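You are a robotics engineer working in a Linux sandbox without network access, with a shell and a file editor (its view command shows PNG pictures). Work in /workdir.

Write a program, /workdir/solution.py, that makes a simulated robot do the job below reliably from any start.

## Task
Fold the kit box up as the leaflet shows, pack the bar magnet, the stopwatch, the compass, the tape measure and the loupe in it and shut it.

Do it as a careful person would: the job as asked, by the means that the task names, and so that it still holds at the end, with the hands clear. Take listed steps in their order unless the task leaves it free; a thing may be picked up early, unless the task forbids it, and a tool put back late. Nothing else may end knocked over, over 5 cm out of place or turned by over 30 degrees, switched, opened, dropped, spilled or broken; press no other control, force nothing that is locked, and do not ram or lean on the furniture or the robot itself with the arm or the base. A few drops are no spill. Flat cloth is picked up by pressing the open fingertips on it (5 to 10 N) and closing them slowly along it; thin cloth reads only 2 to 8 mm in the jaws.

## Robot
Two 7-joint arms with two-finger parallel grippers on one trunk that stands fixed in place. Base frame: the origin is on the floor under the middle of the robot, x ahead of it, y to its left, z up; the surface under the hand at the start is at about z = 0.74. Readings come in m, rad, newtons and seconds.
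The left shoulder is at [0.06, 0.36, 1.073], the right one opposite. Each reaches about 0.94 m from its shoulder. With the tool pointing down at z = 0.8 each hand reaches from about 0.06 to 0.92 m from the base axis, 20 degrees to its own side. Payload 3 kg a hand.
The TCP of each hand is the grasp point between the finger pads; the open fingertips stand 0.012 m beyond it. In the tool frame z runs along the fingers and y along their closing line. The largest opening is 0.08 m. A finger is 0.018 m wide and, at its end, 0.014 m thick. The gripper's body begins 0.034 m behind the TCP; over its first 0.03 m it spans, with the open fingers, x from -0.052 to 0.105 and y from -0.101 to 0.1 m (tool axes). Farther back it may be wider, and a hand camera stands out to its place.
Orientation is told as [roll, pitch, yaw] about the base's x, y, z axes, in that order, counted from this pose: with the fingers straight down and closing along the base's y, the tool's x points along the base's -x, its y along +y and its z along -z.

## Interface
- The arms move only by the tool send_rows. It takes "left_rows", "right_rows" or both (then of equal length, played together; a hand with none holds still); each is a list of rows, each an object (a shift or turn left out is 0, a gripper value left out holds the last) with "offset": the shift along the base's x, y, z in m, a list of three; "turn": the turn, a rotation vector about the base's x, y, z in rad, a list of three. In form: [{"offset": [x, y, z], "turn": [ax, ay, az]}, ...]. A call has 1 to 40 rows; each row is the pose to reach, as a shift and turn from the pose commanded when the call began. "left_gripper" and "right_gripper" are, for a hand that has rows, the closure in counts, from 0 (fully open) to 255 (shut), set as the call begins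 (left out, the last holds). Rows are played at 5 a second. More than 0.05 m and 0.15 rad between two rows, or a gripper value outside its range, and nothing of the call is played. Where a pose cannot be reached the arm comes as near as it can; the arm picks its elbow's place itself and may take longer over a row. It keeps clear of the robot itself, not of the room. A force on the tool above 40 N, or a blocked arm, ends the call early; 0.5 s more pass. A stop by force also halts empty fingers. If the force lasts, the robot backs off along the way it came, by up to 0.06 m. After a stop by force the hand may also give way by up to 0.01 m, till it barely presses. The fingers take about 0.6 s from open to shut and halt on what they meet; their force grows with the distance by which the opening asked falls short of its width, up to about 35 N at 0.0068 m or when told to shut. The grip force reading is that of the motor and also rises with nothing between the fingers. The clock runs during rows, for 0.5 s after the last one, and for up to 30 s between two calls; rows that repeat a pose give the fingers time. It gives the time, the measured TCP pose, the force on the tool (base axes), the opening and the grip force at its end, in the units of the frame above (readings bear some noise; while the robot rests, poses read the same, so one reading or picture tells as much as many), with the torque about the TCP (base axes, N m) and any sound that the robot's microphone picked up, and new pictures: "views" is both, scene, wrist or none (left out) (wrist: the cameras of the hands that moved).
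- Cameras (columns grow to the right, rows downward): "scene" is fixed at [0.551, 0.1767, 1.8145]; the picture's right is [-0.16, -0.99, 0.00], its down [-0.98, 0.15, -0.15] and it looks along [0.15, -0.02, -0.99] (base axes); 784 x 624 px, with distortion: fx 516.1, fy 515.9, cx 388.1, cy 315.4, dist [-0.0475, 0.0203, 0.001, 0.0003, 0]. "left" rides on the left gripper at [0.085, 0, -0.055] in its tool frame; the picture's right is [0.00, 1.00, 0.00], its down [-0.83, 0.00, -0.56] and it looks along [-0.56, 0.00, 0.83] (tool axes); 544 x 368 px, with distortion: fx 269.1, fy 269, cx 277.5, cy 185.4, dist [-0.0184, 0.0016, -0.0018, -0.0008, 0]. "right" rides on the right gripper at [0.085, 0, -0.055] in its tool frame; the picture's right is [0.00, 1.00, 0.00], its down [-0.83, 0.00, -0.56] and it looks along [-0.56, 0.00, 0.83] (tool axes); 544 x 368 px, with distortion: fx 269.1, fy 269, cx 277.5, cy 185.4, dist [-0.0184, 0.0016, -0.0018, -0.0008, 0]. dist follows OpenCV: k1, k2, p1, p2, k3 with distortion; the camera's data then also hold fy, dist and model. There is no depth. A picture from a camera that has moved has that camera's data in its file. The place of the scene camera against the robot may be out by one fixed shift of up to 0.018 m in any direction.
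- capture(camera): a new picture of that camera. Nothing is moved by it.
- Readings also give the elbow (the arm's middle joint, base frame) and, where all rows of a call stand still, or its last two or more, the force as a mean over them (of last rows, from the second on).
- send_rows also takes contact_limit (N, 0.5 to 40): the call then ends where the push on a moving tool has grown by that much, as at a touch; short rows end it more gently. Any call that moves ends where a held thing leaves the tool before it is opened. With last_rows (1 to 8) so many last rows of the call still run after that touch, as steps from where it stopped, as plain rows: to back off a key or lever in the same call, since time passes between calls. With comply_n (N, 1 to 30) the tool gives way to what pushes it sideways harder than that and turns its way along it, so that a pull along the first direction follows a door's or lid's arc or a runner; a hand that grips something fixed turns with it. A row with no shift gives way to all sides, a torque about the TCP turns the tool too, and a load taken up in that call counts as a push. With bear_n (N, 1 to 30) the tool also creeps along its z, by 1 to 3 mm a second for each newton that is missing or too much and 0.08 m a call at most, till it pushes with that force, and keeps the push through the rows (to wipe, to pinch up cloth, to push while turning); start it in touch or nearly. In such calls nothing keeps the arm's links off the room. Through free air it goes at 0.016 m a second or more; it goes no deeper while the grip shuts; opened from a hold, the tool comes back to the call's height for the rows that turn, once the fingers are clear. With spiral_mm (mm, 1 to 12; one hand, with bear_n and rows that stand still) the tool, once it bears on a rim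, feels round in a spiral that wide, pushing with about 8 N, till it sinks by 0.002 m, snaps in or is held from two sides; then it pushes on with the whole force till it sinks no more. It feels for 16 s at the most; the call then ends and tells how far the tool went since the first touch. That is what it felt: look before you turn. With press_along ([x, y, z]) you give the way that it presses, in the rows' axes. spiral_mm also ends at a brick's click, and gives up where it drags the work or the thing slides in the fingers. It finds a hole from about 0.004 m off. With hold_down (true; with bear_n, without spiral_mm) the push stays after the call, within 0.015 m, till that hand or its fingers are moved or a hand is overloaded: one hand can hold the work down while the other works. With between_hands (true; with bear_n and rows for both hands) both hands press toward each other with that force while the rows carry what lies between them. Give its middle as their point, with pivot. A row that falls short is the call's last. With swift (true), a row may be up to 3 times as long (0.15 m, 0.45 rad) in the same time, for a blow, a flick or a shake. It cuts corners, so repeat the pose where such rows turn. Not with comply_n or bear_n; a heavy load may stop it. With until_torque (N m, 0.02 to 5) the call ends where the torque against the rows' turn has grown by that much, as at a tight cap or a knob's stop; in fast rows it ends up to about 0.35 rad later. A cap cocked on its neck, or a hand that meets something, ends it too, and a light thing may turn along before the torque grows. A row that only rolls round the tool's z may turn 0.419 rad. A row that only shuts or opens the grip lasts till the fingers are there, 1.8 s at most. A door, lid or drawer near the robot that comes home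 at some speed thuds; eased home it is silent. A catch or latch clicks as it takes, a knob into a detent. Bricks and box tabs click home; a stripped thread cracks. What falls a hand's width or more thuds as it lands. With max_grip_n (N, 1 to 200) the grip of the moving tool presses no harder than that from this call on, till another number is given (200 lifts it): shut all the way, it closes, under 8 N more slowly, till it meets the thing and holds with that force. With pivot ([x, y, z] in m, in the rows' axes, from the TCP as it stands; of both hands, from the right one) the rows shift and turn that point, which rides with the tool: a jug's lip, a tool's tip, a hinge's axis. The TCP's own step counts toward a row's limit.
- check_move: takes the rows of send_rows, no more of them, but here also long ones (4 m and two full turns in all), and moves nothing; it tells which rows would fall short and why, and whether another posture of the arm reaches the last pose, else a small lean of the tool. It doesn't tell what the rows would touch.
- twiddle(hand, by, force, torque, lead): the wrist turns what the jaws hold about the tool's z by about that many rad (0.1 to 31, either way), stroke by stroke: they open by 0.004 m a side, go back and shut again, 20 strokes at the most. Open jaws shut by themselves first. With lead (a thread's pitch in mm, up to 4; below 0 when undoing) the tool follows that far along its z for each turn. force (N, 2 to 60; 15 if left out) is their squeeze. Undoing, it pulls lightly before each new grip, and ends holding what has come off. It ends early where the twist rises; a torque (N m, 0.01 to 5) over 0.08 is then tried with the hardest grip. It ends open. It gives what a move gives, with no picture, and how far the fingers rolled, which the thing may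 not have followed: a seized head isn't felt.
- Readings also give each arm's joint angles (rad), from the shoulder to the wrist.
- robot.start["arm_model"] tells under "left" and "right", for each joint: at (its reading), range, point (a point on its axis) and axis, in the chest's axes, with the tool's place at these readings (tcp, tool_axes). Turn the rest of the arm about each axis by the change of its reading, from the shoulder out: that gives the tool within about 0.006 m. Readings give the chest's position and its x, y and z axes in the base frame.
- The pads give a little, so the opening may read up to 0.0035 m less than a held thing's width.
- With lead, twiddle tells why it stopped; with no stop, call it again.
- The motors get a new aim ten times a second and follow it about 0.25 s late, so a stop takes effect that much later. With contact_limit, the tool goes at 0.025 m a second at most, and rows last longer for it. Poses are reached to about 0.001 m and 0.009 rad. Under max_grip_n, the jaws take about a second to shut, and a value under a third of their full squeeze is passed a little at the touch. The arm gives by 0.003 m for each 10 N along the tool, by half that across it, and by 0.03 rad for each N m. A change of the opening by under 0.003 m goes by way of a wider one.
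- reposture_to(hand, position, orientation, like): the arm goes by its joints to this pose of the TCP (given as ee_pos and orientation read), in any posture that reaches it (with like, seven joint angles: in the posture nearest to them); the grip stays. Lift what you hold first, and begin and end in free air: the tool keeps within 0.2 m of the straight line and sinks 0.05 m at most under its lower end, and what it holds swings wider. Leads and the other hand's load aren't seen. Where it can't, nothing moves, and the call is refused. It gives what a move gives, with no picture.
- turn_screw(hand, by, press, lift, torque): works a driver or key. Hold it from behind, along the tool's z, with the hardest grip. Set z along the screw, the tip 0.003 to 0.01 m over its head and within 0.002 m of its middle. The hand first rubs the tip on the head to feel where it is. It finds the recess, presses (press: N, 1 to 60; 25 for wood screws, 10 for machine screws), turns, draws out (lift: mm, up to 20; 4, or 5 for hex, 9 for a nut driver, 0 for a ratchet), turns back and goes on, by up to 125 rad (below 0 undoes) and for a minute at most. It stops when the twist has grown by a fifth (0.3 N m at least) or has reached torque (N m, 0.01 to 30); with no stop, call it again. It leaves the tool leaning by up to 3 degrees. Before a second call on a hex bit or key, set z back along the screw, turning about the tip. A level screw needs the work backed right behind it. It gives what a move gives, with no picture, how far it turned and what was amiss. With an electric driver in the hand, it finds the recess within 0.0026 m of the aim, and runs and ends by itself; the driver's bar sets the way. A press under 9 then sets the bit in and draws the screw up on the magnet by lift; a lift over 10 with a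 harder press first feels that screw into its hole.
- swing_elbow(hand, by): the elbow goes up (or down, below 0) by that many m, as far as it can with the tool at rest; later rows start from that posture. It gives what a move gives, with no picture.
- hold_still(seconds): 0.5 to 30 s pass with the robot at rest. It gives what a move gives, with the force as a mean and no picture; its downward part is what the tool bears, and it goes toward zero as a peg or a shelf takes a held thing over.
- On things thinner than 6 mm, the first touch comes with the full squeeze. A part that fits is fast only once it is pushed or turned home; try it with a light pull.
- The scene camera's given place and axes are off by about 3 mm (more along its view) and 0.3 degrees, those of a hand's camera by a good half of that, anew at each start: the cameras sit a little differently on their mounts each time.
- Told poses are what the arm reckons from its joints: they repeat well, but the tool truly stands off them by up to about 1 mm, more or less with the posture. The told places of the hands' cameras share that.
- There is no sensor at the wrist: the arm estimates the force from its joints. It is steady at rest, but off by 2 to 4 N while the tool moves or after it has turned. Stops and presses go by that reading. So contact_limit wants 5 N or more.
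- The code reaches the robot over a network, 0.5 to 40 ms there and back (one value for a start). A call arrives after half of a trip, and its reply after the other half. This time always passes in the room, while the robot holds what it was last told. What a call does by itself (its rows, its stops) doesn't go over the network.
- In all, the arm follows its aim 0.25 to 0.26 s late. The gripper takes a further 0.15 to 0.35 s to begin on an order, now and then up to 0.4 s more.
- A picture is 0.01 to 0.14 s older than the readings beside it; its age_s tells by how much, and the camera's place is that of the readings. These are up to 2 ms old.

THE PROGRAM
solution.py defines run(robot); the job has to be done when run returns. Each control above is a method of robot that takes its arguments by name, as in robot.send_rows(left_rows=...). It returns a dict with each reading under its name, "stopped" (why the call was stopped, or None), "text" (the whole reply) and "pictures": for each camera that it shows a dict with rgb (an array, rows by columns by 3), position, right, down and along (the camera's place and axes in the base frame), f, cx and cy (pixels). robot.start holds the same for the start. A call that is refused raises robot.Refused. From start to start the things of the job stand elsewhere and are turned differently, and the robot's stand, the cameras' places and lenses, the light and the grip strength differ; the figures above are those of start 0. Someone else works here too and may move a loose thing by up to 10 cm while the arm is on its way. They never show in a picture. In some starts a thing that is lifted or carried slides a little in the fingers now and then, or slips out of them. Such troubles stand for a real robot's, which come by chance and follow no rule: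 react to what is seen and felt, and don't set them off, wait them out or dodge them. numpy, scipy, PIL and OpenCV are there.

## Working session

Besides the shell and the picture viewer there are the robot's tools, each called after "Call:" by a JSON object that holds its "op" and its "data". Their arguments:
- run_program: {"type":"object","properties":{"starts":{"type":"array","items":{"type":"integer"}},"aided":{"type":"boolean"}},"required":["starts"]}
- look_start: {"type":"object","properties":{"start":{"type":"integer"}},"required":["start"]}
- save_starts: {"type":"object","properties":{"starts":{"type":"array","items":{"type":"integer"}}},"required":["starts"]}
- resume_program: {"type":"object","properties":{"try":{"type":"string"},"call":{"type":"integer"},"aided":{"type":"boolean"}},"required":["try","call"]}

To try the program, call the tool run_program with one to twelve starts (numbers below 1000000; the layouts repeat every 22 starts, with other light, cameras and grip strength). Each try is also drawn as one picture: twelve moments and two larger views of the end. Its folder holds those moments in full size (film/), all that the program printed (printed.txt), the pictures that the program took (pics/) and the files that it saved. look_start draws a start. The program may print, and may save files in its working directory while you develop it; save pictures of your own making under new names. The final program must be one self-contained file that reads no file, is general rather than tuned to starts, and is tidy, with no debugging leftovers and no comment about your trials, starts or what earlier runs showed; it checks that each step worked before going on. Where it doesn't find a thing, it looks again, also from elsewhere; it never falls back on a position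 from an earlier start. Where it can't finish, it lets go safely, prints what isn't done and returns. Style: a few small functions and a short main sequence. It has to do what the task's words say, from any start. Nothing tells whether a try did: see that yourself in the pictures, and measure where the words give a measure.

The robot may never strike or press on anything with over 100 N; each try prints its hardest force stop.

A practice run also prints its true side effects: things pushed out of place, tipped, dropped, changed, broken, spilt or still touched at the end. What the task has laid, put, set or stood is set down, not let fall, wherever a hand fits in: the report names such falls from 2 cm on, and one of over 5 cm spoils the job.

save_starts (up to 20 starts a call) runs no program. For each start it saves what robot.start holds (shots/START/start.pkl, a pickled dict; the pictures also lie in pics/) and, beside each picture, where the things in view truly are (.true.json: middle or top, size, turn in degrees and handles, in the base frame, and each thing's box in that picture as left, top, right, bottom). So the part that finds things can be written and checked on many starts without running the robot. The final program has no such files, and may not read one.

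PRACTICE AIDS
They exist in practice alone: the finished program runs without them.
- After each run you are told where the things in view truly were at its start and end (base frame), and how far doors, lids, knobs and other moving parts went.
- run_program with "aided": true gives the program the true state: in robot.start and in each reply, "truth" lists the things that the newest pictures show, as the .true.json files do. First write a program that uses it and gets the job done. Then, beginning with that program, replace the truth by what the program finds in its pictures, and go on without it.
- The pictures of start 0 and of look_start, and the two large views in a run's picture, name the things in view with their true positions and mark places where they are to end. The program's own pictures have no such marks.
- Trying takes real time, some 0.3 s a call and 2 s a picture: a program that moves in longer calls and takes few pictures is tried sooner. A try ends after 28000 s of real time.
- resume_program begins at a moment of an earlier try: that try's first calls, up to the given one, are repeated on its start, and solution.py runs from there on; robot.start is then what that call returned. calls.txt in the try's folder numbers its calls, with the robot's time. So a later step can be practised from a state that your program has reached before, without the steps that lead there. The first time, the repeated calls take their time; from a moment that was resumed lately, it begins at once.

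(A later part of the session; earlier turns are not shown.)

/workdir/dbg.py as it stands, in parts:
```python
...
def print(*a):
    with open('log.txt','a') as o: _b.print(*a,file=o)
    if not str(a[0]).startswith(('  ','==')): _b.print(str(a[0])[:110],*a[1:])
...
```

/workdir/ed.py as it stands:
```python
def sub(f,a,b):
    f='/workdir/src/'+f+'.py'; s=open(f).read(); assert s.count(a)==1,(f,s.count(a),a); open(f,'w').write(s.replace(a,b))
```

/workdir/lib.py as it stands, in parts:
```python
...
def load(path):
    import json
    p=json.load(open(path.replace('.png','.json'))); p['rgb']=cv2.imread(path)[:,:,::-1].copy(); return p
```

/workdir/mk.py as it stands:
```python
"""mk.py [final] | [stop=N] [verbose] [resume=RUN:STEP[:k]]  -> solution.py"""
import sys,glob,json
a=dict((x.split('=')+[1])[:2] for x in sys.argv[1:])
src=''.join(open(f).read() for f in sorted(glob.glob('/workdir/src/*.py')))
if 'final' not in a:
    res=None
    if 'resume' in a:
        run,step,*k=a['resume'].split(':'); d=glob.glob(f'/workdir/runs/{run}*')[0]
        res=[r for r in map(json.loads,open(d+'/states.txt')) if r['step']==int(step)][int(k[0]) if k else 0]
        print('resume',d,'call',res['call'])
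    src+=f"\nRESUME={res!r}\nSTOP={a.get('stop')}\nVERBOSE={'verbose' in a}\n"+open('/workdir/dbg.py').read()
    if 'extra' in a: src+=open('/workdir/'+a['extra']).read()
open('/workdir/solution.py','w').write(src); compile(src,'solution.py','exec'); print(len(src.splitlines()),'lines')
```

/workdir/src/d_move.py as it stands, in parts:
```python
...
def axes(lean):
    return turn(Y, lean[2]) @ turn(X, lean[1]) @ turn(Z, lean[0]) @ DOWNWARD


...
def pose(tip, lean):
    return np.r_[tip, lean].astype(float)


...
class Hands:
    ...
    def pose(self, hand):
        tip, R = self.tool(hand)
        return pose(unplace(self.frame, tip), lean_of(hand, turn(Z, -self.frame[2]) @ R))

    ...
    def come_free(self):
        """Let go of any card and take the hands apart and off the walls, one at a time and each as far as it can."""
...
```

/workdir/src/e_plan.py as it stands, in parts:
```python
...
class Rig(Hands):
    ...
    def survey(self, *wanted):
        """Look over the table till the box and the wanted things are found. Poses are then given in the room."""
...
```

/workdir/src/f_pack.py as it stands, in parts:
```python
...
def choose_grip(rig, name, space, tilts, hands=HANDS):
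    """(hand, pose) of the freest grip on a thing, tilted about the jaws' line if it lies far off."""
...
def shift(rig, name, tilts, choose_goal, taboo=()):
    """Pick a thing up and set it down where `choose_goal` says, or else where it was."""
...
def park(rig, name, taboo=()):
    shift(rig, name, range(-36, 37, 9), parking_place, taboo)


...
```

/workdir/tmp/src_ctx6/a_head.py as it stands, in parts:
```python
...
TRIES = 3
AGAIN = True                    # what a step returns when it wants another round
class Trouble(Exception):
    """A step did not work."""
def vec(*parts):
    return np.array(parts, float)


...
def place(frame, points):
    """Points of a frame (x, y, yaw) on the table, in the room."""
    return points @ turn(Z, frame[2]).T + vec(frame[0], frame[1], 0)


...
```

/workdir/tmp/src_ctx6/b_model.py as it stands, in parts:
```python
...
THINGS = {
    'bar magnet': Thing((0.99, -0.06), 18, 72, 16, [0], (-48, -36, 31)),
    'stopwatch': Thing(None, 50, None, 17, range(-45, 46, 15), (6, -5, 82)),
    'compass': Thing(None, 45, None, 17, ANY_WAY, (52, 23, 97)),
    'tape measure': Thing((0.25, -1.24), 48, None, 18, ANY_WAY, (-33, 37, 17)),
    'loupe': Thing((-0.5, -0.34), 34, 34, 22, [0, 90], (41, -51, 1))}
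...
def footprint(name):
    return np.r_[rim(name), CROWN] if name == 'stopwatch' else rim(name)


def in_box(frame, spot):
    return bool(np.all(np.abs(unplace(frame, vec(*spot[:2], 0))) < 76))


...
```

Call:
{"op": "run_program", "data": {"starts": [144,145,146,147,148,149,150]}}

```text
start 144: the program ran to its end; ended at 969 s after 483 calls; force stops 0; side effects: none; picture: runs/063_start144/film.png
truly, at the start (base frame, m): kit box middle [0.718, 0.031, 0.741], turned 169.0 degrees; bar magnet middle [0.748, 0.371, 0.748], turned -81.0 degrees; kit box inside top [0.718, 0.029, 0.743], turned 169.0 degrees; stopwatch middle [0.929, -0.265, 0.748], turned -124.0 degrees; compass middle [0.576, 0.275, 0.748], turned -126.0 degrees; tape measure middle [0.835, 0.351, 0.749], turned -92.0 degrees; loupe middle [0.754, -0.326, 0.751], turned -101.0 degrees; kit box right lid wing middle [0.58, -0.16, 0.741], turned to 0.0 degrees (shut 90.0, open 0.0); kit box lid flap middle [0.662, -0.271, 0.741], turned to 0.0 degrees (shut 90.0, open 0.0); kit box lid middle [0.68, -0.175, 0.741], turned to 0.0 degrees (shut 90.0, open 0.0); kit box right front ear middle [0.628, 0.157, 0.741], turned to -0.0 degrees (shut 90.0, open 0.0); kit box right back ear middle [0.589, -0.054, 0.741], turned to 0.0 degrees (shut 90.0, open 0.0); kit box back wall middle [0.699, -0.075, 0.741], turned to -0.0 degrees (shut 90.0, open 0.0); kit box right side middle [0.608, 0.051, 0.741], turned to 0.0 degrees (shut 90.0, open 0.0); kit box left lid wing middle [0.779, -0.197, 0.741], turned to 0.0 degrees (shut 90.0, open 0.0); kit box inner wall middle [0.749, 0.193, 0.741], turned to -0.0 degrees (shut 90.0, open 0.0)
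truly, at the end (base frame, m): kit box middle [0.628, 0.043, 0.741], turned -180.0 degrees; kit box wall top middle [0.628, 0.122, 0.793], turned to 89.1 degrees (shut 90.0, open 0.0); kit box lid flap middle [0.628, 0.114, 0.772], turned to 87.3 degrees (shut 90.0, open 0.0); kit box front wall middle [0.628, 0.125, 0.767], turned to 89.4 degrees (shut 90.0, open 0.0); kit box right front ear middle [0.57, 0.122, 0.767], turned to 89.6 degrees (shut 90.0, open 0.0); kit box inner wall middle [0.628, 0.118, 0.767], turned to 90.1 degrees (shut 90.0, open 0.0); kit box lid middle [0.628, 0.036, 0.793], turned to 92.4 degrees (shut 90.0, open 0.0); kit box right lid wing middle [0.546, 0.039, 0.773], turned to 91.4 degrees (shut 90.0, open 0.0); kit box back wall middle [0.628, -0.039, 0.767], turned to 87.5 degrees (shut 90.0, open 0.0); kit box right back ear middle [0.57, -0.035, 0.767], turned to 89.5 degrees (shut 90.0, open 0.0); kit box right side middle [0.541, 0.043, 0.767], turned to 89.3 degrees (shut 90.0, open 0.0); kit box left lid wing middle [0.709, 0.04, 0.773], turned to 92.7 degrees (shut 90.0, open 0.0); kit box left side middle [0.715, 0.043, 0.767], turned to 89.3 degrees (shut 90.0, open 0.0)
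truly, parts that move: kit box right lid wing turns from 90 (shut) to 0 (open) degrees: 0 at the start, 0 to 156.7 on the way, 91.4 at the end; kit box lid flap turns from 90 (shut) to 0 (open) degrees: 0 at the start, 0 to 136.7 on the way, 87.3 at the end; kit box lid turns from 90 (shut) to 0 (open) degrees: 0 at the start, -3.2 to 92.4 on the way, 92.4 at the end; kit box right front ear turns from 90 (shut) to 0 (open) degrees: -0 at the start, -40.7 to 156.7 on the way, 89.6 at the end; kit box right back ear turns from 90 (shut) to 0 (open) degrees: 0 at the start, -40.6 to 158 on the way, 89.5 at the end; kit box back wall turns from 90 (shut) to 0 (open) degrees: -0 at the start, -0.1 to 90.5 on the way, 87.5 at the end; kit box right side turns from 90 (shut) to 0 (open) degrees: 0 at the start, 0 to 149.9 on the way, 89.3 at the end; kit box left lid wing turns from 90 (shut) to 0 (open) degrees: 0 at the start, 0 to 158.9 on the way, 92.7 at the end
The box is folded, packed and shut.

start 145: the program ran to its end; ended at 920 s after 571 calls; force stops 0; side effects: none; picture: runs/063_start145/film.png
truly, at the start (base frame, m): kit box middle [0.722, 0.06, 0.741], turned 164.0 degrees; bar magnet middle [0.772, 0.343, 0.748], turned -95.0 degrees; kit box inside top [0.721, 0.058, 0.743], turned 164.0 degrees; stopwatch middle [0.926, -0.273, 0.748], turned -68.0 degrees; compass middle [0.657, 0.292, 0.748], turned -59.0 degrees; tape measure middle [0.837, 0.272, 0.749], turned -98.0 degrees; loupe middle [0.804, -0.294, 0.751], turned -47.0 degrees; kit box lid flap middle [0.637, -0.235, 0.741], turned to 0.0 degrees (shut 90.0, open 0.0); kit box lid middle [0.664, -0.142, 0.741], turned to 0.0 degrees (shut 90.0, open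 0.0); kit box right lid wing middle [0.565, -0.117, 0.741], turned to 0.0 degrees (shut 90.0, open 0.0); kit box left lid wing middle [0.761, -0.173, 0.741], turned to 0.0 degrees (shut 90.0, open 0.0); kit box right front ear middle [0.644, 0.194, 0.741], turned to -0.0 degrees (shut 90.0, open 0.0); kit box back wall middle [0.692, -0.044, 0.741], turned to -0.0 degrees (shut 90.0, open 0.0); kit box right back ear middle [0.585, -0.012, 0.742], turned to 0.0 degrees (shut 90.0, open 0.0); kit box right side middle [0.614, 0.091, 0.741], turned to -0.0 degrees (shut 90.0, open 0.0); kit box inner wall middle [0.767, 0.218, 0.741], turned to 0.0 degrees (shut 90.0, open 0.0)
truly, at the end (base frame, m): kit box middle [0.63, 0.04, 0.741], turned -180.0 degrees; bar magnet middle [0.583, 0.005, 0.751], turned -58.0 degrees; kit box inside top [0.63, 0.038, 0.743], turned -180.0 degrees; stopwatch middle [0.999, -0.265, 0.748], turned -69.0 degrees; compass middle [0.657, 0.292, 0.748], turned -59.0 degrees; tape measure middle [0.837, 0.272, 0.749], turned -98.0 degrees; loupe middle [0.804, -0.294, 0.751], turned -47.0 degrees; kit box lid flap middle [0.632, -0.249, 0.773], turned to 78.7 degrees (shut 90.0, open 0.0); kit box wall top middle [0.629, 0.118, 0.793], turned to 89.7 degrees (shut 90.0, open 0.0); kit box right lid wing middle [0.55, -0.172, 0.768], turned to 92.2 degrees (shut 90.0, open 0.0); kit box front wall middle [0.629, 0.121, 0.767], turned to 89.4 degrees (shut 90.0, open 0.0); kit box inner wall middle [0.629, 0.114, 0.767], turned to 89.5 degrees (shut 90.0, open 0.0); kit box left lid wing middle [0.713, -0.171, 0.768], turned to 91.6 degrees (shut 90.0, open 0.0); kit box lid middle [0.631, -0.169, 0.748], turned to -1.0 degrees (shut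 90.0, open 0.0); kit box right back ear middle [0.572, -0.039, 0.767], turned to 90.6 degrees (shut 90.0, open 0.0); kit box right side middle [0.543, 0.039, 0.767], turned to 89.2 degrees (shut 90.0, open 0.0)
truly, parts that move: kit box lid flap turns from 90 (shut) to 0 (open) degrees: 0 at the start, 0 to 135.8 on the way, 78.7 at the end; kit box lid turns from 90 (shut) to 0 (open) degrees: 0 at the start, -3.3 to 0.2 on the way, -1 at the end; kit box right lid wing turns from 90 (shut) to 0 (open) degrees: 0 at the start, 0 to 157.9 on the way, 92.2 at the end; kit box left lid wing turns from 90 (shut) to 0 (open) degrees: 0 at the start, 0 to 157 on the way, 91.6 at the end; kit box right front ear turns from 90 (shut) to 0 (open) degrees: -0 at the start, -32 to 156.6 on the way, 89.6 at the end; kit box back wall turns from 90 (shut) to 0 (open) degrees: -0 at the start, -0.3 to 80.9 on the way, 3.6 at the end; kit box right back ear turns from 90 (shut) to 0 (open) degrees: 0 at the start, -31.9 to 157.2 on the way, 90.6 at the end; kit box right side turns from 90 (shut) to 0 (open) degrees: -0 at the start, -0 to 147.8 on the way, 89.2 at the end
the stopwatch is no longer where it was
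the stopwatch is out of reach
the stopwatch is out of reach
the stopwatch is out of reach
the stopwatch is out of reach
the stopwatch is out of reach
the stopwatch is out of reach
the stopwatch is out of reach
the stopwatch is out of reach
the stopwatch is out of reach
the stopwatch is out of reach
the stopwatch is out of reach
the stopwatch is out of reach
the stopwatch is out of reach
the stopwatch is out of reach
the stopwatch is out of reach
the stopwatch is out of reach
the stopwatch is out of reach
the stopwatch is out of reach
the stopwatch is out of reach
the stopwatch is out of reach
the stopwatch is out of reach
the stopwatch is out of reach
Could not pack the five things: it did not work in 24 tries.
Not done: pack the five things; stand the lid up; shut the lid

start 146: the program ran to its end; ended at 937 s after 475 calls; force stops 0; side effects: none; picture: runs/063_start146/film.png
truly, at the start (base frame, m): kit box middle [0.715, 0.043, 0.741], turned 166.0 degrees; bar magnet middle [0.743, 0.312, 0.748], turned -83.0 degrees; kit box inside top [0.714, 0.041, 0.743], turned 166.0 degrees; stopwatch middle [0.829, -0.318, 0.748], turned -116.0 degrees; compass middle [0.575, 0.291, 0.748], turned -84.0 degrees; tape measure middle [0.806, 0.347, 0.749], turned -59.0 degrees; loupe middle [0.737, -0.326, 0.751], turned -77.0 degrees; kit box right front ear middle [0.631, 0.174, 0.741], turned to -0.0 degrees (shut 90.0, open 0.0); kit box right side middle [0.606, 0.07, 0.741], turned to 0.0 degrees (shut 90.0, open 0.0); kit box inner wall middle [0.754, 0.203, 0.741], turned to -0.0 degrees (shut 90.0, open 0.0); kit box wall top middle [0.747, 0.175, 0.741], turned to -0.0 degrees (shut 90.0, open 0.0); kit box front wall middle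 [0.74, 0.147, 0.741], turned to -0.0 degrees (shut 90.0, open 0.0)
truly, at the end (base frame, m): kit box middle [0.629, 0.041, 0.741], turned -180.0 degrees; kit box wall top middle [0.629, 0.12, 0.793], turned to 88.9 degrees (shut 90.0, open 0.0); kit box lid flap middle [0.629, 0.111, 0.772], turned to 87.3 degrees (shut 90.0, open 0.0); kit box front wall middle [0.629, 0.123, 0.767], turned to 89.4 degrees (shut 90.0, open 0.0); kit box right front ear middle [0.571, 0.12, 0.767], turned to 89.6 degrees (shut 90.0, open 0.0); kit box inner wall middle [0.629, 0.116, 0.767], turned to 90.3 degrees (shut 90.0, open 0.0); kit box lid middle [0.629, 0.034, 0.793], turned to 92.4 degrees (shut 90.0, open 0.0); kit box right lid wing middle [0.547, 0.037, 0.773], turned to 89.9 degrees (shut 90.0, open 0.0); kit box back wall middle [0.629, -0.042, 0.767], turned to 87.5 degrees (shut 90.0, open 0.0); kit box right back ear middle [0.571, -0.037, 0.767], turned to 89.5 degrees (shut 90.0, open 0.0); kit box right side middle [0.542, 0.041, 0.767], turned to 89.3 degrees (shut 90.0, open 0.0); kit box left lid wing middle [0.711, 0.037, 0.773], turned to 89.2 degrees (shut 90.0, open 0.0); kit box left side middle [0.715, 0.041, 0.767], turned to 89.7 degrees (shut 90.0, open 0.0)
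truly, parts that move: kit box right front ear turns from 90 (shut) to 0 (open) degrees: -0 at the start, -31.2 to 156.6 on the way, 89.6 at the end; kit box right side turns from 90 (shut) to 0 (open) degrees: 0 at the start, 0 to 147.6 on the way, 89.3 at the end; kit box inner wall turns from 90 (shut) to 0 (open) degrees: -0 at the start, -0 to 108.8 on the way, 90.3 at the end; kit box wall top turns from 90 (shut) to 0 (open) degrees: -0 at the start, -0.3 to 96.9 on the way, 88.9 at the end; kit box front wall turns from 90 (shut) to 0 (open) degrees: -0 at the start, -0 to 91.3 on the way, 89.4 at the end; kit box lid flap turns from 90 (shut) to 0 (open) degrees: 0 at the start, 0 to 134.1 on the way, 87.3 at the end; kit box right lid wing turns from 90 (shut) to 0 (open) degrees: 0 at the start, 0 to 154.5 on the way, 89.9 at the end; kit box lid turns from 90 (shut) to 0 (open) degrees: 0 at the start, -3.2 to 92.4 on the way, 92.4 at the end
The box is folded, packed and shut.

start 147: the program ran to its end; ended at 944 s after 471 calls; force stops 0; side effects: none; picture: runs/063_start147/film.png
truly, at the start (base frame, m): kit box middle [0.697, 0.048, 0.741], turned -166.0 degrees; bar magnet middle [0.762, 0.311, 0.748], turned -95.0 degrees; kit box inside top [0.697, 0.046, 0.743], turned -166.0 degrees; stopwatch middle [0.889, -0.308, 0.748], turned -67.0 degrees; compass middle [0.619, 0.285, 0.748], turned -97.0 degrees; tape measure middle [0.837, 0.272, 0.749], turned -95.0 degrees; loupe middle [0.579, -0.339, 0.751], turned -85.0 degrees; kit box right lid wing middle [0.651, -0.183, 0.741], turned to 0.0 degrees (shut 90.0, open 0.0); kit box inner wall middle [0.657, 0.207, 0.741], turned to -0.0 degrees (shut 90.0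, open 0.0); kit box right back ear middle [0.615, -0.083, 0.741], turned to 0.0 degrees (shut 90.0, open 0.0); kit box wall top middle [0.664, 0.18, 0.741], turned to -0.0 degrees (shut 90.0, open 0.0); kit box right front ear middle [0.562, 0.125, 0.741], turned to -0.0 degrees (shut 90.0, open 0.0); kit box front wall middle [0.671, 0.152, 0.741], turned to -0.0 degrees (shut 90.0, open 0.0); kit box right side middle [0.588, 0.02, 0.741], turned to 0.0 degrees (shut 90.0, open 0.0); kit box lid middle [0.749, -0.155, 0.741], turned to 0.0 degrees (shut 90.0, open 0.0); kit box back wall middle [0.723, -0.056, 0.741], turned to -0.0 degrees (shut 90.0, open 0.0)
truly, at the end (base frame, m): kit box middle [0.629, 0.041, 0.741], turned -180.0 degrees; kit box wall top middle [0.629, 0.119, 0.793], turned to 89.2 degrees (shut 90.0, open 0.0); kit box lid flap middle [0.629, 0.111, 0.772], turned to 87.3 degrees (shut 90.0, open 0.0); kit box front wall middle [0.629, 0.123, 0.767], turned to 89.4 degrees (shut 90.0, open 0.0); kit box right front ear middle [0.571, 0.119, 0.767], turned to 89.6 degrees (shut 90.0, open 0.0); kit box inner wall middle [0.629, 0.116, 0.767], turned to 90.0 degrees (shut 90.0, open 0.0); kit box lid middle [0.629, 0.034, 0.793], turned to 92.4 degrees (shut 90.0, open 0.0); kit box back wall middle [0.629, -0.042, 0.767], turned to 87.5 degrees (shut 90.0, open 0.0); kit box right lid wing middle [0.548, 0.037, 0.773], turned to 91.5 degrees (shut 90.0, open 0.0); kit box right back ear middle [0.571, -0.038, 0.767], turned to 89.6 degrees (shut 90.0, open 0.0); kit box right side middle [0.542, 0.041, 0.767], turned to 89.3 degrees (shut 90.0, open 0.0); kit box left lid wing middle [0.71, 0.037, 0.773], turned to 92.4 degrees (shut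 90.0, open 0.0); kit box left side middle [0.716, 0.041, 0.767], turned to 89.7 degrees (shut 90.0, open 0.0)
truly, parts that move: kit box right lid wing turns from 90 (shut) to 0 (open) degrees: 0 at the start, 0 to 156.8 on the way, 91.5 at the end; kit box inner wall turns from 90 (shut) to 0 (open) degrees: -0 at the start, -0 to 110 on the way, 90 at the end; kit box right back ear turns from 90 (shut) to 0 (open) degrees: 0 at the start, -30.7 to 158.7 on the way, 89.6 at the end; kit box wall top turns from 90 (shut) to 0 (open) degrees: -0 at the start, -0.3 to 96.7 on the way, 89.2 at the end; kit box right front ear turns from 90 (shut) to 0 (open) degrees: -0 at the start, -30.8 to 157.1 on the way, 89.6 at the end; kit box front wall turns from 90 (shut) to 0 (open) degrees: -0 at the start, -0 to 91.3 on the way, 89.4 at the end; kit box right side turns from 90 (shut) to 0 (open) degrees: 0 at the start, 0 to 147.5 on the way, 89.3 at the end; kit box lid turns from 90 (shut) to 0 (open) degrees: 0 at the start, -3.2 to 92.4 on the way, 92.4 at the end
The box is folded, packed and shut.

start 148: the program ran to its end; ended at 943 s after 479 calls; force stops 0; side effects: none; picture: runs/063_start148/film.png
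truly, at the start (base frame, m): kit box middle [0.723, 0.027, 0.741], turned 174.0 degrees; bar magnet middle [0.744, 0.363, 0.748], turned -55.0 degrees; kit box inside top [0.723, 0.026, 0.743], turned 174.0 degrees; stopwatch middle [0.825, -0.283, 0.748], turned -65.0 degrees; compass middle [0.747, 0.272, 0.748], turned -97.0 degrees; tape measure middle [0.872, 0.227, 0.749], turned -91.0 degrees; loupe middle [0.748, -0.375, 0.751], turned -86.0 degrees; kit box right front ear middle [0.624, 0.147, 0.741], turned to -0.0 degrees (shut 90.0, open 0.0); kit box inner wall middle [0.741, 0.191, 0.741], turned to -0.0 degrees (shut 90.0, open 0.0); kit box wall top middle [0.738, 0.163, 0.741], turned to -0.0 degrees (shut 90.0, open 0.0); kit box right lid wing middle [0.598, -0.173, 0.741], turned to 0.0 degrees (shut 90.0, open 0.0); kit box front wall middle [0.735, 0.134, 0.741], turned to -0.0 degrees (shut 90.0, open 0.0); kit box right side middle [0.611, 0.04, 0.741], turned to 0.0 degrees (shut 90.0, open 0.0); kit box right back ear middle [0.599, -0.066, 0.741], turned to 0.0 degrees (shut 90.0, open 0.0); kit box lid middle [0.699, -0.181, 0.741], turned to 0.0 degrees (shut 90.0, open 0.0); kit box lid flap middle [0.688, -0.278, 0.741], turned to 0.0 degrees (shut 90.0, open 0.0)
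truly, at the end (base frame, m): kit box middle [0.629, 0.041, 0.741], turned -180.0 degrees; kit box wall top middle [0.629, 0.119, 0.793], turned to 89.4 degrees (shut 90.0, open 0.0); kit box lid flap middle [0.629, 0.111, 0.771], turned to 87.2 degrees (shut 90.0, open 0.0); kit box front wall middle [0.629, 0.123, 0.767], turned to 89.4 degrees (shut 90.0, open 0.0); kit box right front ear middle [0.571, 0.119, 0.767], turned to 89.6 degrees (shut 90.0, open 0.0); kit box inner wall middle [0.629, 0.115, 0.767], turned to 89.8 degrees (shut 90.0, open 0.0); kit box lid middle [0.629, 0.034, 0.792], turned to 92.5 degrees (shut 90.0, open 0.0); kit box back wall middle [0.629, -0.042, 0.767], turned to 87.5 degrees (shut 90.0, open 0.0); kit box right lid wing middle [0.547, 0.037, 0.773], turned to 90.9 degrees (shut 90.0, open 0.0); kit box right back ear middle [0.571, -0.038, 0.767], turned to 89.5 degrees (shut 90.0, open 0.0); kit box right side middle [0.542, 0.041, 0.767], turned to 89.3 degrees (shut 90.0, open 0.0); kit box left lid wing middle [0.71, 0.037, 0.773], turned to 90.9 degrees (shut 90.0, open 0.0); kit box left side middle [0.715, 0.041, 0.767], turned to 89.7 degrees (shut 90.0, open 0.0)
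truly, parts that move: kit box right front ear turns from 90 (shut) to 0 (open) degrees: -0 at the start, -28.9 to 155.1 on the way, 89.6 at the end; kit box inner wall turns from 90 (shut) to 0 (open) degrees: -0 at the start, -0 to 107.7 on the way, 89.8 at the end; kit box wall top turns from 90 (shut) to 0 (open) degrees: -0 at the start, -0.3 to 97.1 on the way, 89.4 at the end; kit box right lid wing turns from 90 (shut) to 0 (open) degrees: 0 at the start, 0 to 155.8 on the way, 90.9 at the end; kit box front wall turns from 90 (shut) to 0 (open) degrees: -0 at the start, -0 to 91.2 on the way, 89.4 at the end; kit box right side turns from 90 (shut) to 0 (open) degrees: 0 at the start, 0 to 147.1 on the way, 89.3 at the end; kit box right back ear turns from 90 (shut) to 0 (open) degrees: 0 at the start, -28.8 to 157.4 on the way, 89.5 at the end; kit box lid turns from 90 (shut) to 0 (open) degrees: 0 at the start, -3.2 to 92.5 on the way, 92.5 at the end
The box is folded, packed and shut.

start 149: the program ran to its end; ended at 964 s after 498 calls; force stops 0; side effects: none; picture: runs/063_start149/film.png
truly, at the start (base frame, m): kit box middle [0.683, 0.035, 0.741], turned 172.0 degrees; bar magnet middle [0.771, 0.315, 0.748], turned -97.0 degrees; kit box inside top [0.683, 0.033, 0.743], turned 172.0 degrees; stopwatch middle [0.829, -0.348, 0.748], turned -84.0 degrees; compass middle [0.577, 0.261, 0.748], turned -95.0 degrees; tape measure middle [0.855, 0.278, 0.749], turned -110.0 degrees; loupe middle [0.743, -0.379, 0.751], turned -97.0 degrees; kit box inner wall middle [0.706, 0.198, 0.741], turned to -0.0 degrees (shut 90.0, open 0.0); kit box right front ear middle [0.587, 0.157, 0.741], turned to -0.0 degrees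 (shut 90.0, open 0.0); kit box wall top middle [0.702, 0.169, 0.741], turned to -0.0 degrees (shut 90.0, open 0.0); kit box front wall middle [0.698, 0.141, 0.741], turned to -0.0 degrees (shut 90.0, open 0.0); kit box right lid wing middle [0.552, -0.162, 0.741], turned to 0.0 degrees (shut 90.0, open 0.0); kit box lid flap middle [0.64, -0.269, 0.741], turned to 0.0 degrees (shut 90.0, open 0.0); kit box right side middle [0.572, 0.05, 0.741], turned to 0.0 degrees (shut 90.0, open 0.0); kit box lid middle [0.654, -0.173, 0.741], turned to 0.0 degrees (shut 90.0, open 0.0); kit box left front ear middle [0.809, 0.125, 0.741], turned to -0.0 degrees (shut 90.0, open 0.0)
truly, at the end (base frame, m): kit box middle [0.629, 0.04, 0.741], turned -180.0 degrees; kit box wall top middle [0.628, 0.119, 0.793], turned to 89.1 degrees (shut 90.0, open 0.0); kit box lid flap middle [0.628, 0.11, 0.772], turned to 87.3 degrees (shut 90.0, open 0.0); kit box front wall middle [0.628, 0.122, 0.767], turned to 89.4 degrees (shut 90.0, open 0.0); kit box right front ear middle [0.571, 0.118, 0.767], turned to 89.6 degrees (shut 90.0, open 0.0); kit box inner wall middle [0.628, 0.115, 0.767], turned to 90.1 degrees (shut 90.0, open 0.0); kit box lid middle [0.629, 0.033, 0.793], turned to 92.4 degrees (shut 90.0, open 0.0); kit box back wall middle [0.629, -0.043, 0.767], turned to 87.5 degrees (shut 90.0, open 0.0); kit box right back ear middle [0.571, -0.039, 0.767], turned to 89.5 degrees (shut 90.0, open 0.0); kit box right lid wing middle [0.547, 0.036, 0.773], turned to 91.3 degrees (shut 90.0, open 0.0); kit box right side middle [0.542, 0.04, 0.767], turned to 89.3 degrees (shut 90.0, open 0.0); kit box left lid wing middle [0.71, 0.036, 0.773], turned to 92.4 degrees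 (shut 90.0, open 0.0); kit box left side middle [0.715, 0.04, 0.767], turned to 89.5 degrees (shut 90.0, open 0.0)
truly, parts that move: kit box inner wall turns from 90 (shut) to 0 (open) degrees: -0 at the start, -0 to 107.7 on the way, 90.1 at the end; kit box right front ear turns from 90 (shut) to 0 (open) degrees: -0 at the start, -27.9 to 156.4 on the way, 89.6 at the end; kit box wall top turns from 90 (shut) to 0 (open) degrees: -0 at the start, -0.3 to 96.2 on the way, 89.1 at the end; kit box front wall turns from 90 (shut) to 0 (open) degrees: -0 at the start, -0 to 91.2 on the way, 89.4 at the end; kit box right lid wing turns from 90 (shut) to 0 (open) degrees: 0 at the start, 0 to 156.5 on the way, 91.3 at the end; kit box lid flap turns from 90 (shut) to 0 (open) degrees: 0 at the start, 0 to 134.1 on the way, 87.3 at the end; kit box right side turns from 90 (shut) to 0 (open) degrees: 0 at the start, 0 to 146.8 on the way, 89.3 at the end; kit box lid turns from 90 (shut) to 0 (open) degrees: 0 at the start, -3.2 to 92.4 on the way, 92.4 at the end
the compass is no longer where it was
The box is folded, packed and shut.

start 150: the program ran to its end; ended at 973 s after 497 calls; force stops 0; side effects: none; picture: runs/063_start150/film.png
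truly, at the start (base frame, m): kit box middle [0.711, 0.022, 0.741], turned 173.0 degrees; bar magnet middle [0.743, 0.346, 0.748], turned -88.0 degrees; kit box inside top [0.71, 0.02, 0.743], turned 173.0 degrees; stopwatch middle [0.847, -0.346, 0.748], turned -75.0 degrees; compass middle [0.633, 0.263, 0.748], turned -82.0 degrees; tape measure middle [0.844, 0.313, 0.749], turned -67.0 degrees; loupe middle [0.757, -0.364, 0.751], turned -62.0 degrees; kit box right lid wing middle [0.583, -0.176, 0.741], turned to 0.0 degrees (shut 90.0, open 0.0); kit box right back ear middle [0.586, -0.07, 0.741], turned to 0.0 degrees (shut 90.0, open 0.0); kit box right front ear middle [0.613, 0.143, 0.741], turned to -0.0 degrees (shut 90.0, open 0.0); kit box lid middle [0.684, -0.186, 0.741], turned to 0.0 degrees (shut 90.0, open 0.0); kit box right side middle [0.599, 0.036, 0.741], turned to 0.0 degrees (shut 90.0, open 0.0); kit box back wall middle [0.697, -0.085, 0.741], turned to -0.0 degrees (shut 90.0, open 0.0); kit box lid flap middle [0.672, -0.282, 0.741], turned to 0.0 degrees (shut 90.0, open 0.0); kit box inner wall middle [0.731, 0.185, 0.741], turned to -0.0 degrees (shut 90.0, open 0.0); kit box wall top middle [0.728, 0.157, 0.741], turned to -0.0 degrees (shut 90.0, open 0.0)
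truly, at the end (base frame, m): kit box middle [0.628, 0.041, 0.741], turned -180.0 degrees; kit box wall top middle [0.628, 0.12, 0.793], turned to 88.2 degrees (shut 90.0, open 0.0); kit box lid flap middle [0.628, 0.111, 0.772], turned to 87.3 degrees (shut 90.0, open 0.0); kit box front wall middle [0.628, 0.123, 0.767], turned to 89.4 degrees (shut 90.0, open 0.0); kit box right front ear middle [0.571, 0.119, 0.767], turned to 89.6 degrees (shut 90.0, open 0.0); kit box inner wall middle [0.628, 0.116, 0.768], turned to 91.0 degrees (shut 90.0, open 0.0); kit box lid middle [0.628, 0.034, 0.793], turned to 92.4 degrees (shut 90.0, open 0.0); kit box back wall middle [0.629, -0.042, 0.767], turned to 87.5 degrees (shut 90.0, open 0.0); kit box right lid wing middle [0.547, 0.037, 0.773], turned to 92.1 degrees (shut 90.0, open 0.0); kit box right back ear middle [0.57, -0.038, 0.767], turned to 89.5 degrees (shut 90.0, open 0.0); kit box right side middle [0.542, 0.041, 0.767], turned to 89.3 degrees (shut 90.0, open 0.0); kit box left side middle [0.715, 0.041, 0.767], turned to 89.9 degrees (shut 90.0, open 0.0)
truly, parts that move: kit box right lid wing turns from 90 (shut) to 0 (open) degrees: 0 at the start, 0 to 157.8 on the way, 92.1 at the end; kit box right back ear turns from 90 (shut) to 0 (open) degrees: 0 at the start, -27.9 to 157.6 on the way, 89.5 at the end; kit box right front ear turns from 90 (shut) to 0 (open) degrees: -0 at the start, -27.9 to 156.8 on the way, 89.6 at the end; kit box lid turns from 90 (shut) to 0 (open) degrees: 0 at the start, -3.2 to 92.4 on the way, 92.4 at the end; kit box right side turns from 90 (shut) to 0 (open) degrees: 0 at the start, 0 to 146.8 on the way, 89.3 at the end; kit box back wall turns from 90 (shut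) to 0 (open) degrees: -0 at the start, -3.2 to 90.5 on the way, 87.5 at the end; kit box lid flap turns from 90 (shut) to 0 (open) degrees: 0 at the start, 0 to 134.8 on the way, 87.3 at the end; kit box inner wall turns from 90 (shut) to 0 (open) degrees: -0 at the start, -0 to 108.8 on the way, 91 at the end
The box is folded, packed and shut.
```

```bash
cd /workdir && python3 - <<'EOF'
import numpy as np,glob,json,pickle,kin
from scipy.optimize import minimize
lo,hi=np.array(kin.AM['right']['range']).T
def tip(q): P,R,_,_=kin.fk('right',q); return P+0.012*R[:,2],R
r=minimize(lambda q:-tip(q)[0][0],[0,1.2,0,.5,0,1,0],bounds=list(zip(lo,hi)),constraints={'type':'eq','fun':lambda q:tip(q)[0][2]-0.757},method='SLSQP')
p,R=tip(r.x); print('max tip',p.round(3),'tilt',np.degrees(np.arccos(-R[2,2])).round())
D={}
for d in glob.glob('tmp/lay_*.pkl'):
    e,fr,sp,cl=pickle.load(open(d,'rb'))
    for n in ('stopwatch','tape measure'): D.setdefault(n,[]).append(round(np.hypot(sp[n][0]-60,abs(sp[n][1])-360)))
    print(d[8:-4],[int(380+2*np.argmax(cl[:,(y+620)//2]>0)) if cl[:,(y+620)//2].any() else None for y in (-300,-240,240,300,360)],end='; ')
print(); print({n:sorted(v)[-8:] for n,v in D.items()})
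EOF
grep -h '^== 12' runs/052_start*/log.txt | awk '!s[$0]++' | head -0; for s in 129 131 132 133 134 135 123; do echo -n "$s "; grep -m1 '^== 12' runs/052_start$s/log.txt; done
```

```text
max tip [ 0.962 -0.36   0.757] tilt 49.0
059_start138 [None, None, 984, 998, 1064]; 059_start143 [1036, 954, 988, 1074, None]; 048_start121 [1034, 954, 992, None, None]; 052_start123 [None, None, 876, 876, 974]; 048_start122 [1040, 968, 950, 1052, None]; 052_start130 [None, None, 910, 926, 946]; 059_start136 [None, 1050, None, None, None]; 048_start125 [974, 900, 998, None, None]; 059_start140 [None, None, 908, 964, 1032]; 059_start141 [1048, 972, 984, None, None]; 052_start132 [1030, 956, None, None, None]; 052_start131 [None, None, 948, 972, 1002]; 048_start124 [None, 980, 974, 1052, None]; 059_start139 [None, None, 878, 878, 962]; 048_start127 [994, 908, 1014, None, None]; 059_start137 [946, 940, None, None, None]; 052_start129 [None, 1020, 986, None, None]; 052_start135 [None, None, 918, 922, 1010]; 048_start128 [None, None, 926, 952, 1028]; 052_start134 [None, None, 966, 976, 1046]; 052_start133 [978, 902, 922, 1000, 1080]; 048_start126 [None, None, 980, 996, 1022]; 048_start123 [None, None, 876, 876, 992]; 059_start142 [932, 874, None, None, None]; 
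{'stopwatch': [821, 826, 840, 855, 868, 868, 868, 869], 'tape measure': [792, 801, 805, 826, 837, 853, 867, 868]}
129 == 12 pack the five things (call 303, t=616) emax 0.313
131 == 12 pack the five things (call 333, t=699) emax 0.314
132 == 12 pack the five things (call 304, t=627) emax 0.312
133 == 12 pack the five things (call 298, t=608) emax 0.312
134 == 12 pack the five things (call 320, t=646) emax 0.313
135 == 12 pack the five things (call 360, t=741) emax 0.313
123 == 12 pack the five things (call 316, t=637) emax 0.315
```

```bash
cd /workdir && python3 - <<'EOF'
from ed import sub
sub('f_pack','''BODY = np.array(''','''TILTS = range(-45, 46, 9)       # the steepest are a last resort, and take a thing short of its middle
BODY = np.array(''')
sub('f_pack','''        at = pose((x, y, z + 9 * np.sin(np.radians(abs(tilt)))), lean)
''','''        short = 14 * (abs(tilt) == TILTS[-1])
        at = pose(vec(x, y, z + 9 * np.sin(np.radians(abs(tilt)))) - axes(lean)[:, 2] * (short, short, 0), lean)
''')
sub('f_pack','''            effort += abs(offset) * (name == 'stopwatch')
''','''            effort += abs(offset) * (name == 'stopwatch') + 1000 * short
''')
sub('f_pack','''    foot = place((*at[:2], rig.spots[name][2]), footprint(name) + 3 * in_box(rig.box, at) * Z)
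''','''    foot = place((*at[:2], rig.spots[name][2]), footprint(name) + 3 * in_box(rig.box, at) * Z)
''')
sub('f_pack','''def park(rig, name, taboo=()):
    shift(rig, name, range(-36, 37, 9), parking_place, taboo)


''','')
sub('f_pack','''        if not in_box(rig.box, rig.spots[name]):
            park(rig, name)
            return AGAIN
''','''        if not in_box(rig.box, rig.spots[name]) and choose_grip(rig, name, space, TILTS)[0]:
            shift(rig, name, TILTS, parking_place)
            return AGAIN
    if outside := [name for name, spot in rig.spots.items() if not in_box(rig.box, spot)]:
        raise Trouble('out of reach: ' + ', '.join(outside))
''')
sub('f_pack','''            park(rig, name, taboo)
''','''            shift(rig, name, TILTS, parking_place, taboo)
''')
sub('h_run','''    for _ in range(tries):
        try:
            again = work(rig)
        except Trouble as trouble:
            print(trouble)
            rig.come_free()
            again = AGAIN
''','''    troubles = []
    for _ in range(tries):
        try:
            again = work(rig)
        except Trouble as trouble:
            troubles.append(str(trouble))
            if troubles.count(str(trouble)) > 2 * TRIES:
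                raise
            print(trouble)
            rig.come_free()
            again = AGAIN
''')
EOF
cat > x_far.py <<'EOF'

def _exp(rig):
    for name,to in (('stopwatch',(955,-380)),('tape measure',(955,350))):
        rig.survey(*THINGS)
        shift(rig,name,[-45,45],lambda rig,hand,name,space,start,foot: pose((*to,start[2]+.5),start[3:]))
    rig.survey(*THINGS)
STEPS=STEPS[:12]+[('exp',_exp,None,1)]+STEPS[12:]
EOF
python3 mk.py verbose stop=14 resume=052_start132:12 extra=x_far.py; awk 'length>120{print FILENAME": "FNR}' src/*.py
```

```text
resume /workdir/runs/052_start132 call 304
1338 lines
```

Call:
{"op": "resume_program", "data": {"try": "052_start132", "call": 304, "aided": true}}

```text
start 132: the program ran to its end; ended at 680 s after 29 calls; force stops 0; side effects: none; picture: runs/064_start132/film.png
truly, at the start (base frame, m): kit box middle [0.732, 0.029, 0.741], turned 177.0 degrees; bar magnet middle [0.75, 0.37, 0.748], turned -79.0 degrees; kit box inside top [0.732, 0.027, 0.743], turned 177.0 degrees; stopwatch middle [0.815, -0.362, 0.748], turned -69.0 degrees; compass middle [0.585, 0.304, 0.748], turned -109.0 degrees; tape measure middle [0.905, 0.254, 0.749], turned -109.0 degrees; loupe middle [0.684, -0.37, 0.751], turned -77.0 degrees; kit box right lid wing middle [0.62, -0.179, 0.741], turned to 0.0 degrees (shut 90.0, open 0.0); kit box right back ear middle [0.615, -0.073, 0.741], turned to 0.0 degrees (shut 90.0, open 0.0); kit box lid middle [0.722, -0.18, 0.741], turned to 0.0 degrees (shut 90.0, open 0.0); kit box lid flap middle [0.717, -0.278, 0.741], turned to 0.0 degrees (shut 90.0, open 0.0); kit box right front ear middle [0.625, 0.142, 0.741], turned to -0.0 degrees (shut 90.0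, open 0.0); kit box back wall middle [0.727, -0.078, 0.741], turned to -0.0 degrees (shut 90.0, open 0.0); kit box right side middle [0.62, 0.034, 0.741], turned to 0.0 degrees (shut 90.0, open 0.0); kit box inner wall middle [0.74, 0.193, 0.741], turned to -0.0 degrees (shut 90.0, open 0.0); kit box left lid wing middle [0.824, -0.188, 0.741], turned to 0.0 degrees (shut 90.0, open 0.0)
truly, at the end (base frame, m): kit box middle [0.629, 0.038, 0.741], turned -180.0 degrees; bar magnet middle [0.75, 0.37, 0.748], turned -79.0 degrees; kit box inside top [0.629, 0.036, 0.743], turned -180.0 degrees; stopwatch middle [0.832, -0.357, 0.748], turned -71.0 degrees; compass middle [0.585, 0.304, 0.748], turned -109.0 degrees; tape measure middle [0.905, 0.254, 0.749], turned -109.0 degrees; loupe middle [0.684, -0.37, 0.751], turned -77.0 degrees; kit box lid flap middle [0.63, -0.25, 0.773], turned to 78.7 degrees (shut 90.0, open 0.0); kit box wall top middle [0.629, 0.117, 0.793], turned to 89.2 degrees (shut 90.0, open 0.0); kit box right lid wing middle [0.549, -0.173, 0.768], turned to 93.0 degrees (shut 90.0, open 0.0); kit box front wall middle [0.629, 0.12, 0.767], turned to 89.4 degrees (shut 90.0, open 0.0); kit box left lid wing middle [0.711, -0.173, 0.768], turned to 92.2 degrees (shut 90.0, open 0.0); kit box inner wall middle [0.629, 0.113, 0.767], turned to 90.0 degrees (shut 90.0, open 0.0); kit box lid middle [0.63, -0.171, 0.749], turned to -0.9 degrees (shut 90.0, open 0.0); kit box left front ear middle [0.687, 0.116, 0.767], turned to 89.6 degrees (shut 90.0, open 0.0); kit box right back ear middle [0.571, -0.04, 0.767], turned to 90.4 degrees (shut 90.0, open 0.0)
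truly, parts that move: kit box right lid wing turns from 90 (shut) to 0 (open) degrees: 0 at the start, 0 to 159 on the way, 93 at the end; kit box right back ear turns from 90 (shut) to 0 (open) degrees: 0 at the start, -35.2 to 157 on the way, 90.4 at the end; kit box lid turns from 90 (shut) to 0 (open) degrees: 0 at the start, -3.2 to 0.1 on the way, -0.9 at the end; kit box lid flap turns from 90 (shut) to 0 (open) degrees: 0 at the start, 0 to 136.1 on the way, 78.7 at the end; kit box right front ear turns from 90 (shut) to 0 (open) degrees: -0 at the start, -35.2 to 157.7 on the way, 89.6 at the end; kit box back wall turns from 90 (shut) to 0 (open) degrees: -0 at the start, -0.5 to 80.9 on the way, 3.7 at the end; kit box right side turns from 90 (shut) to 0 (open) degrees: 0 at the start, 0 to 148.6 on the way, 89.2 at the end; kit box inner wall turns from 90 (shut) to 0 (open) degrees: -0 at the start, -0 to 107.4 on the way, 90 at the end
the grip on the stopwatch missed
Could not exp: it did not work in 1 tries.
Not done: exp; pack the five things
END t 680.3 0.3459
```

```bash
cd /workdir && python3 - <<'EOF'
from ed import sub
sub('f_pack','''TILTS = range(-45, 46, 9)       # the steepest are a last resort, and take a thing short of its middle
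''','''TILTS = range(-45, 46, 9)       # the steepest are a last resort
''')
sub('f_pack','''        short = 14 * (abs(tilt) == TILTS[-1])
        at = pose(vec(x, y, z + 9 * np.sin(np.radians(abs(tilt)))) - axes(lean)[:, 2] * (short, short, 0), lean)
''','''        at = pose((x, y, z + 9 * np.sin(np.radians(abs(tilt)))), lean)
''')
sub('f_pack',''' + 1000 * short
''',''' + 10000 * (abs(tilt) == TILTS[-1])
''')
EOF
sed -i 's/(955,-380)/(953,-380)/; s/(955,350)/(953,350)/' x_far.py; python3 mk.py verbose stop=14 resume=052_start132:12 extra=x_far.py
```

```text
resume /workdir/runs/052_start132 call 304
1337 lines
```

Call:
{"op": "resume_program", "data": {"try": "052_start132", "call": 304, "aided": true}}

```text
start 132: the program ran to its end; ended at 975 s after 191 calls; force stops 0; side effects: none; picture: runs/065_start132/film.png
truly, at the start (base frame, m): kit box middle [0.732, 0.029, 0.741], turned 177.0 degrees; bar magnet middle [0.75, 0.37, 0.748], turned -79.0 degrees; kit box inside top [0.732, 0.027, 0.743], turned 177.0 degrees; stopwatch middle [0.815, -0.362, 0.748], turned -69.0 degrees; compass middle [0.585, 0.304, 0.748], turned -109.0 degrees; tape measure middle [0.905, 0.254, 0.749], turned -109.0 degrees; loupe middle [0.684, -0.37, 0.751], turned -77.0 degrees; kit box right lid wing middle [0.62, -0.179, 0.741], turned to 0.0 degrees (shut 90.0, open 0.0); kit box right back ear middle [0.615, -0.073, 0.741], turned to 0.0 degrees (shut 90.0, open 0.0); kit box lid middle [0.722, -0.18, 0.741], turned to 0.0 degrees (shut 90.0, open 0.0); kit box lid flap middle [0.717, -0.278, 0.741], turned to 0.0 degrees (shut 90.0, open 0.0); kit box right front ear middle [0.625, 0.142, 0.741], turned to -0.0 degrees (shut 90.0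, open 0.0); kit box back wall middle [0.727, -0.078, 0.741], turned to -0.0 degrees (shut 90.0, open 0.0); kit box right side middle [0.62, 0.034, 0.741], turned to 0.0 degrees (shut 90.0, open 0.0); kit box inner wall middle [0.74, 0.193, 0.741], turned to -0.0 degrees (shut 90.0, open 0.0); kit box left lid wing middle [0.824, -0.188, 0.741], turned to 0.0 degrees (shut 90.0, open 0.0)
truly, at the end (base frame, m): kit box middle [0.626, 0.039, 0.741], turned -177.0 degrees; bar magnet middle [0.58, 0.003, 0.751], turned -57.0 degrees; kit box inside top [0.626, 0.038, 0.743], turned -177.0 degrees; stopwatch middle [0.637, 0.035, 0.751], turned -96.0 degrees; compass middle [0.679, 0.065, 0.751], turned -57.0 degrees; tape measure middle [0.592, 0.076, 0.752], turned -138.0 degrees; loupe middle [0.669, -0.01, 0.754], turned -87.0 degrees; kit box lid flap middle [0.639, -0.249, 0.774], turned to 78.7 degrees (shut 90.0, open 0.0); kit box wall top middle [0.623, 0.118, 0.793], turned to 89.1 degrees (shut 90.0, open 0.0); kit box right lid wing middle [0.555, -0.175, 0.769], turned to 92.9 degrees (shut 90.0, open 0.0); kit box front wall middle [0.622, 0.121, 0.767], turned to 89.4 degrees (shut 90.0, open 0.0); kit box inner wall middle [0.623, 0.114, 0.767], turned to 90.1 degrees (shut 90.0, open 0.0); kit box lid middle [0.636, -0.169, 0.749], turned to -1.3 degrees (shut 90.0, open 0.0); kit box left lid wing middle [0.717, -0.168, 0.769], turned to 92.2 degrees (shut 90.0, open 0.0); kit box right back ear middle [0.571, -0.041, 0.767], turned to 90.4 degrees (shut 90.0, open 0.0); kit box right side middle [0.539, 0.035, 0.767], turned to 89.1 degrees (shut 90.0, open 0.0)
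truly, parts that move: kit box right lid wing turns from 90 (shut) to 0 (open) degrees: 0 at the start, 0 to 93 on the way, 92.9 at the end; kit box right back ear turns from 90 (shut) to 0 (open) degrees: 0 at the start, 0 to 90.4 on the way, 90.4 at the end; kit box lid turns from 90 (shut) to 0 (open) degrees: 0 at the start, -1.3 to 0 on the way, -1.3 at the end; kit box lid flap turns from 90 (shut) to 0 (open) degrees: 0 at the start, 0 to 78.7 on the way, 78.7 at the end; kit box right front ear turns from 90 (shut) to 0 (open) degrees: -0 at the start, -0 to 89.6 on the way, 89.6 at the end; kit box back wall turns from 90 (shut) to 0 (open) degrees: -0 at the start, -0 to 4.2 on the way, 4.2 at the end; kit box right side turns from 90 (shut) to 0 (open) degrees: 0 at the start, 0 to 89.2 on the way, 89.1 at the end; kit box inner wall turns from 90 (shut) to 0 (open) degrees: -0 at the start, -0 to 90.1 on the way, 90.1 at the end
a pose is out of reach
The box is folded, packed and shut.
END t 975.1 0.346
```

```bash
cd /workdir && grep -E '^  carry|^   arrived|^   !|^   check|^a pose|^==|^  things' runs/065_start132/log.txt | cut -c1-210 | head -42
```

```text
== 12 exp (call 304, t=0) emax 0.000
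  things 310 bar (748,370) e-2,0 stop(811,-367) e-4,-5 comp(585,305) e-0,1 tape(901,254) e-4,0 loup(686,-372) e2,-2
  things 316 stop(809,-365) e-6,-3
  carry 320 right [ 809.  -364.9   11.2  194.9   14.4  -43.1] gap 46.9 -> [ 953.  -380.    11.7  194.9   14.4  -43.1] box [ 321.5 -419.7]
  things 331 bar (747,371) e-3,1 stop(954,-381) e-5,-4 comp(585,305) e-0,1 tape(908,254) e3,0 loup(685,-372) e1,-2
  things 337 tape(908,254) e3,-0
  carry 341 left [ 908.   254.1   11.2 -151.    25.8  -38.3] gap 45.3 -> [ 953.   350.    11.7 -151.    25.8  -38.3] box [323.8 308.9]
   ! 342 send_rows ['left hand out of reach, approached as far as the arm can: row 19 (row 19: the arm is stretched; short by 0.006 m and 0.0 rad)']
a pose is out of reach
  carry 342 left [ 944.2  335.1   27.6 -150.9   25.6  -38. ] gap 45.3 -> [ 908.   254.1   11.2 -151.    25.8  -38.3] box [278.4 213.2]
  things 353 bar (747,371) e-3,1 stop(955,-381) e-4,-4 comp(585,306) e-0,2 tape(903,254) e-4,1 loup(686,-372) e2,-2
== 13 pack the five things (call 353, t=721) emax 0.348
  things 359 bar (748,372) e-2,2 stop(955,-381) e-4,-4 comp(584,305) e-1,1 tape(910,251) e3,-2 loup(686,-370) e2,-0
  things 365 bar (752,371) e2,1
  carry 369 left [752.  371.2   4.7 -80.    0.2   0.3] gap 17.8 -> [581.7   4.   12.  -58.9   0.    0. ] box [-48. -36.]
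== 13 pack the five things (call 373, t=756) emax 0.348
  things 379 bar (578,3) e-0,1 stop(955,-381) e-4,-4 comp(585,305) e-0,1 tape(904,254) e-3,1 loup(685,-372) e1,-2
  things 386 stop(952,-380) e-7,-3
  carry 390 right [ 951.8 -379.8   10.6  184.3    4.3  -44.4] gap 46.9 -> [ 819.5 -380.    11.1  184.3    4.3  -44.4] box [ 190.2 -419.9]
== 13 pack the five things (call 394, t=794) emax 0.351
  things 400 bar (578,3) e-0,1 stop(822,-381) e-5,-3 comp(585,305) e-0,1 tape(902,253) e-5,0 loup(686,-372) e2,-2
  things 406 stop(824,-381) e-3,-3
  carry 410 right [ 824.2 -380.5    5.1   21.2   -0.2   -0.2] gap 48.4 -> [632.1  33.3  12.   -7.6   0.    0. ] box [ 6. -5.]
== 13 pack the five things (call 414, t=835) emax 0.347
  things 418 bar (577,4) e-1,2 stop(631,36) e-5,4 comp(585,305) e-0,1 tape(908,253) e1,0 loup(686,-372) e2,-2
  things 424 comp(586,307) e1,3
  carry 428 left [585.6 306.3   5.  -42.3   0.1  -0.3] gap 43.3 -> [677.3  62.1  12.    7.7   0.    0. ] box [52. 23.]
== 13 pack the five things (call 432, t=868) emax 0.348
  things 437 bar (578,6) e-1,2 stop(630,38) e-7,3 comp(680,65) e2,1 tape(902,254) e-5,1 loup(686,-371) e2,-1
  things 443 tape(911,254) e4,1
  carry 447 left [910.2 254.6   9.6 -15.2  -7.5 -25.9] gap 45.6 -> [819.5 260.   10.1 -15.2  -7.5 -25.9] box [198.1 213.8]
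== 13 pack the five things (call 451, t=899) emax 0.350
  things 456 bar (579,5) e-0,1 stop(630,38) e-7,3 comp(680,65) e2,1 tape(816,262) e0,1 loup(686,-371) e2,-1
  things 462 tape(818,263) e2,2
  carry 466 left [818.  263.    4.5 -41.7   0.2   0. ] gap 46.4 -> [592.7  77.7  12.  -71.5   0.    0. ] box [-33.  37.]
== 13 pack the five things (call 470, t=933) emax 0.352
  things 475 bar (577,5) e0,1 stop(628,39) e-7,4 comp(678,66) e1,1 tape(592,78) e2,1 loup(686,-372) e2,-2
  things 481 loup(684,-368) e0,2
  carry 485 right [ 684.9 -368.     4.8  103.8    0.    -0.1] gap 33.8 -> [667.   -7.5  12.   93.1   0.    0. ] box [ 41. -51.]
== 13 pack the five things (call 489, t=968) emax 0.346
  things 495 bar (579,5) e-1,2 stop(631,39) e-6,4 comp(681,66) e2,1 tape(595,78) e3,2 loup(670,-9) e1,1
```

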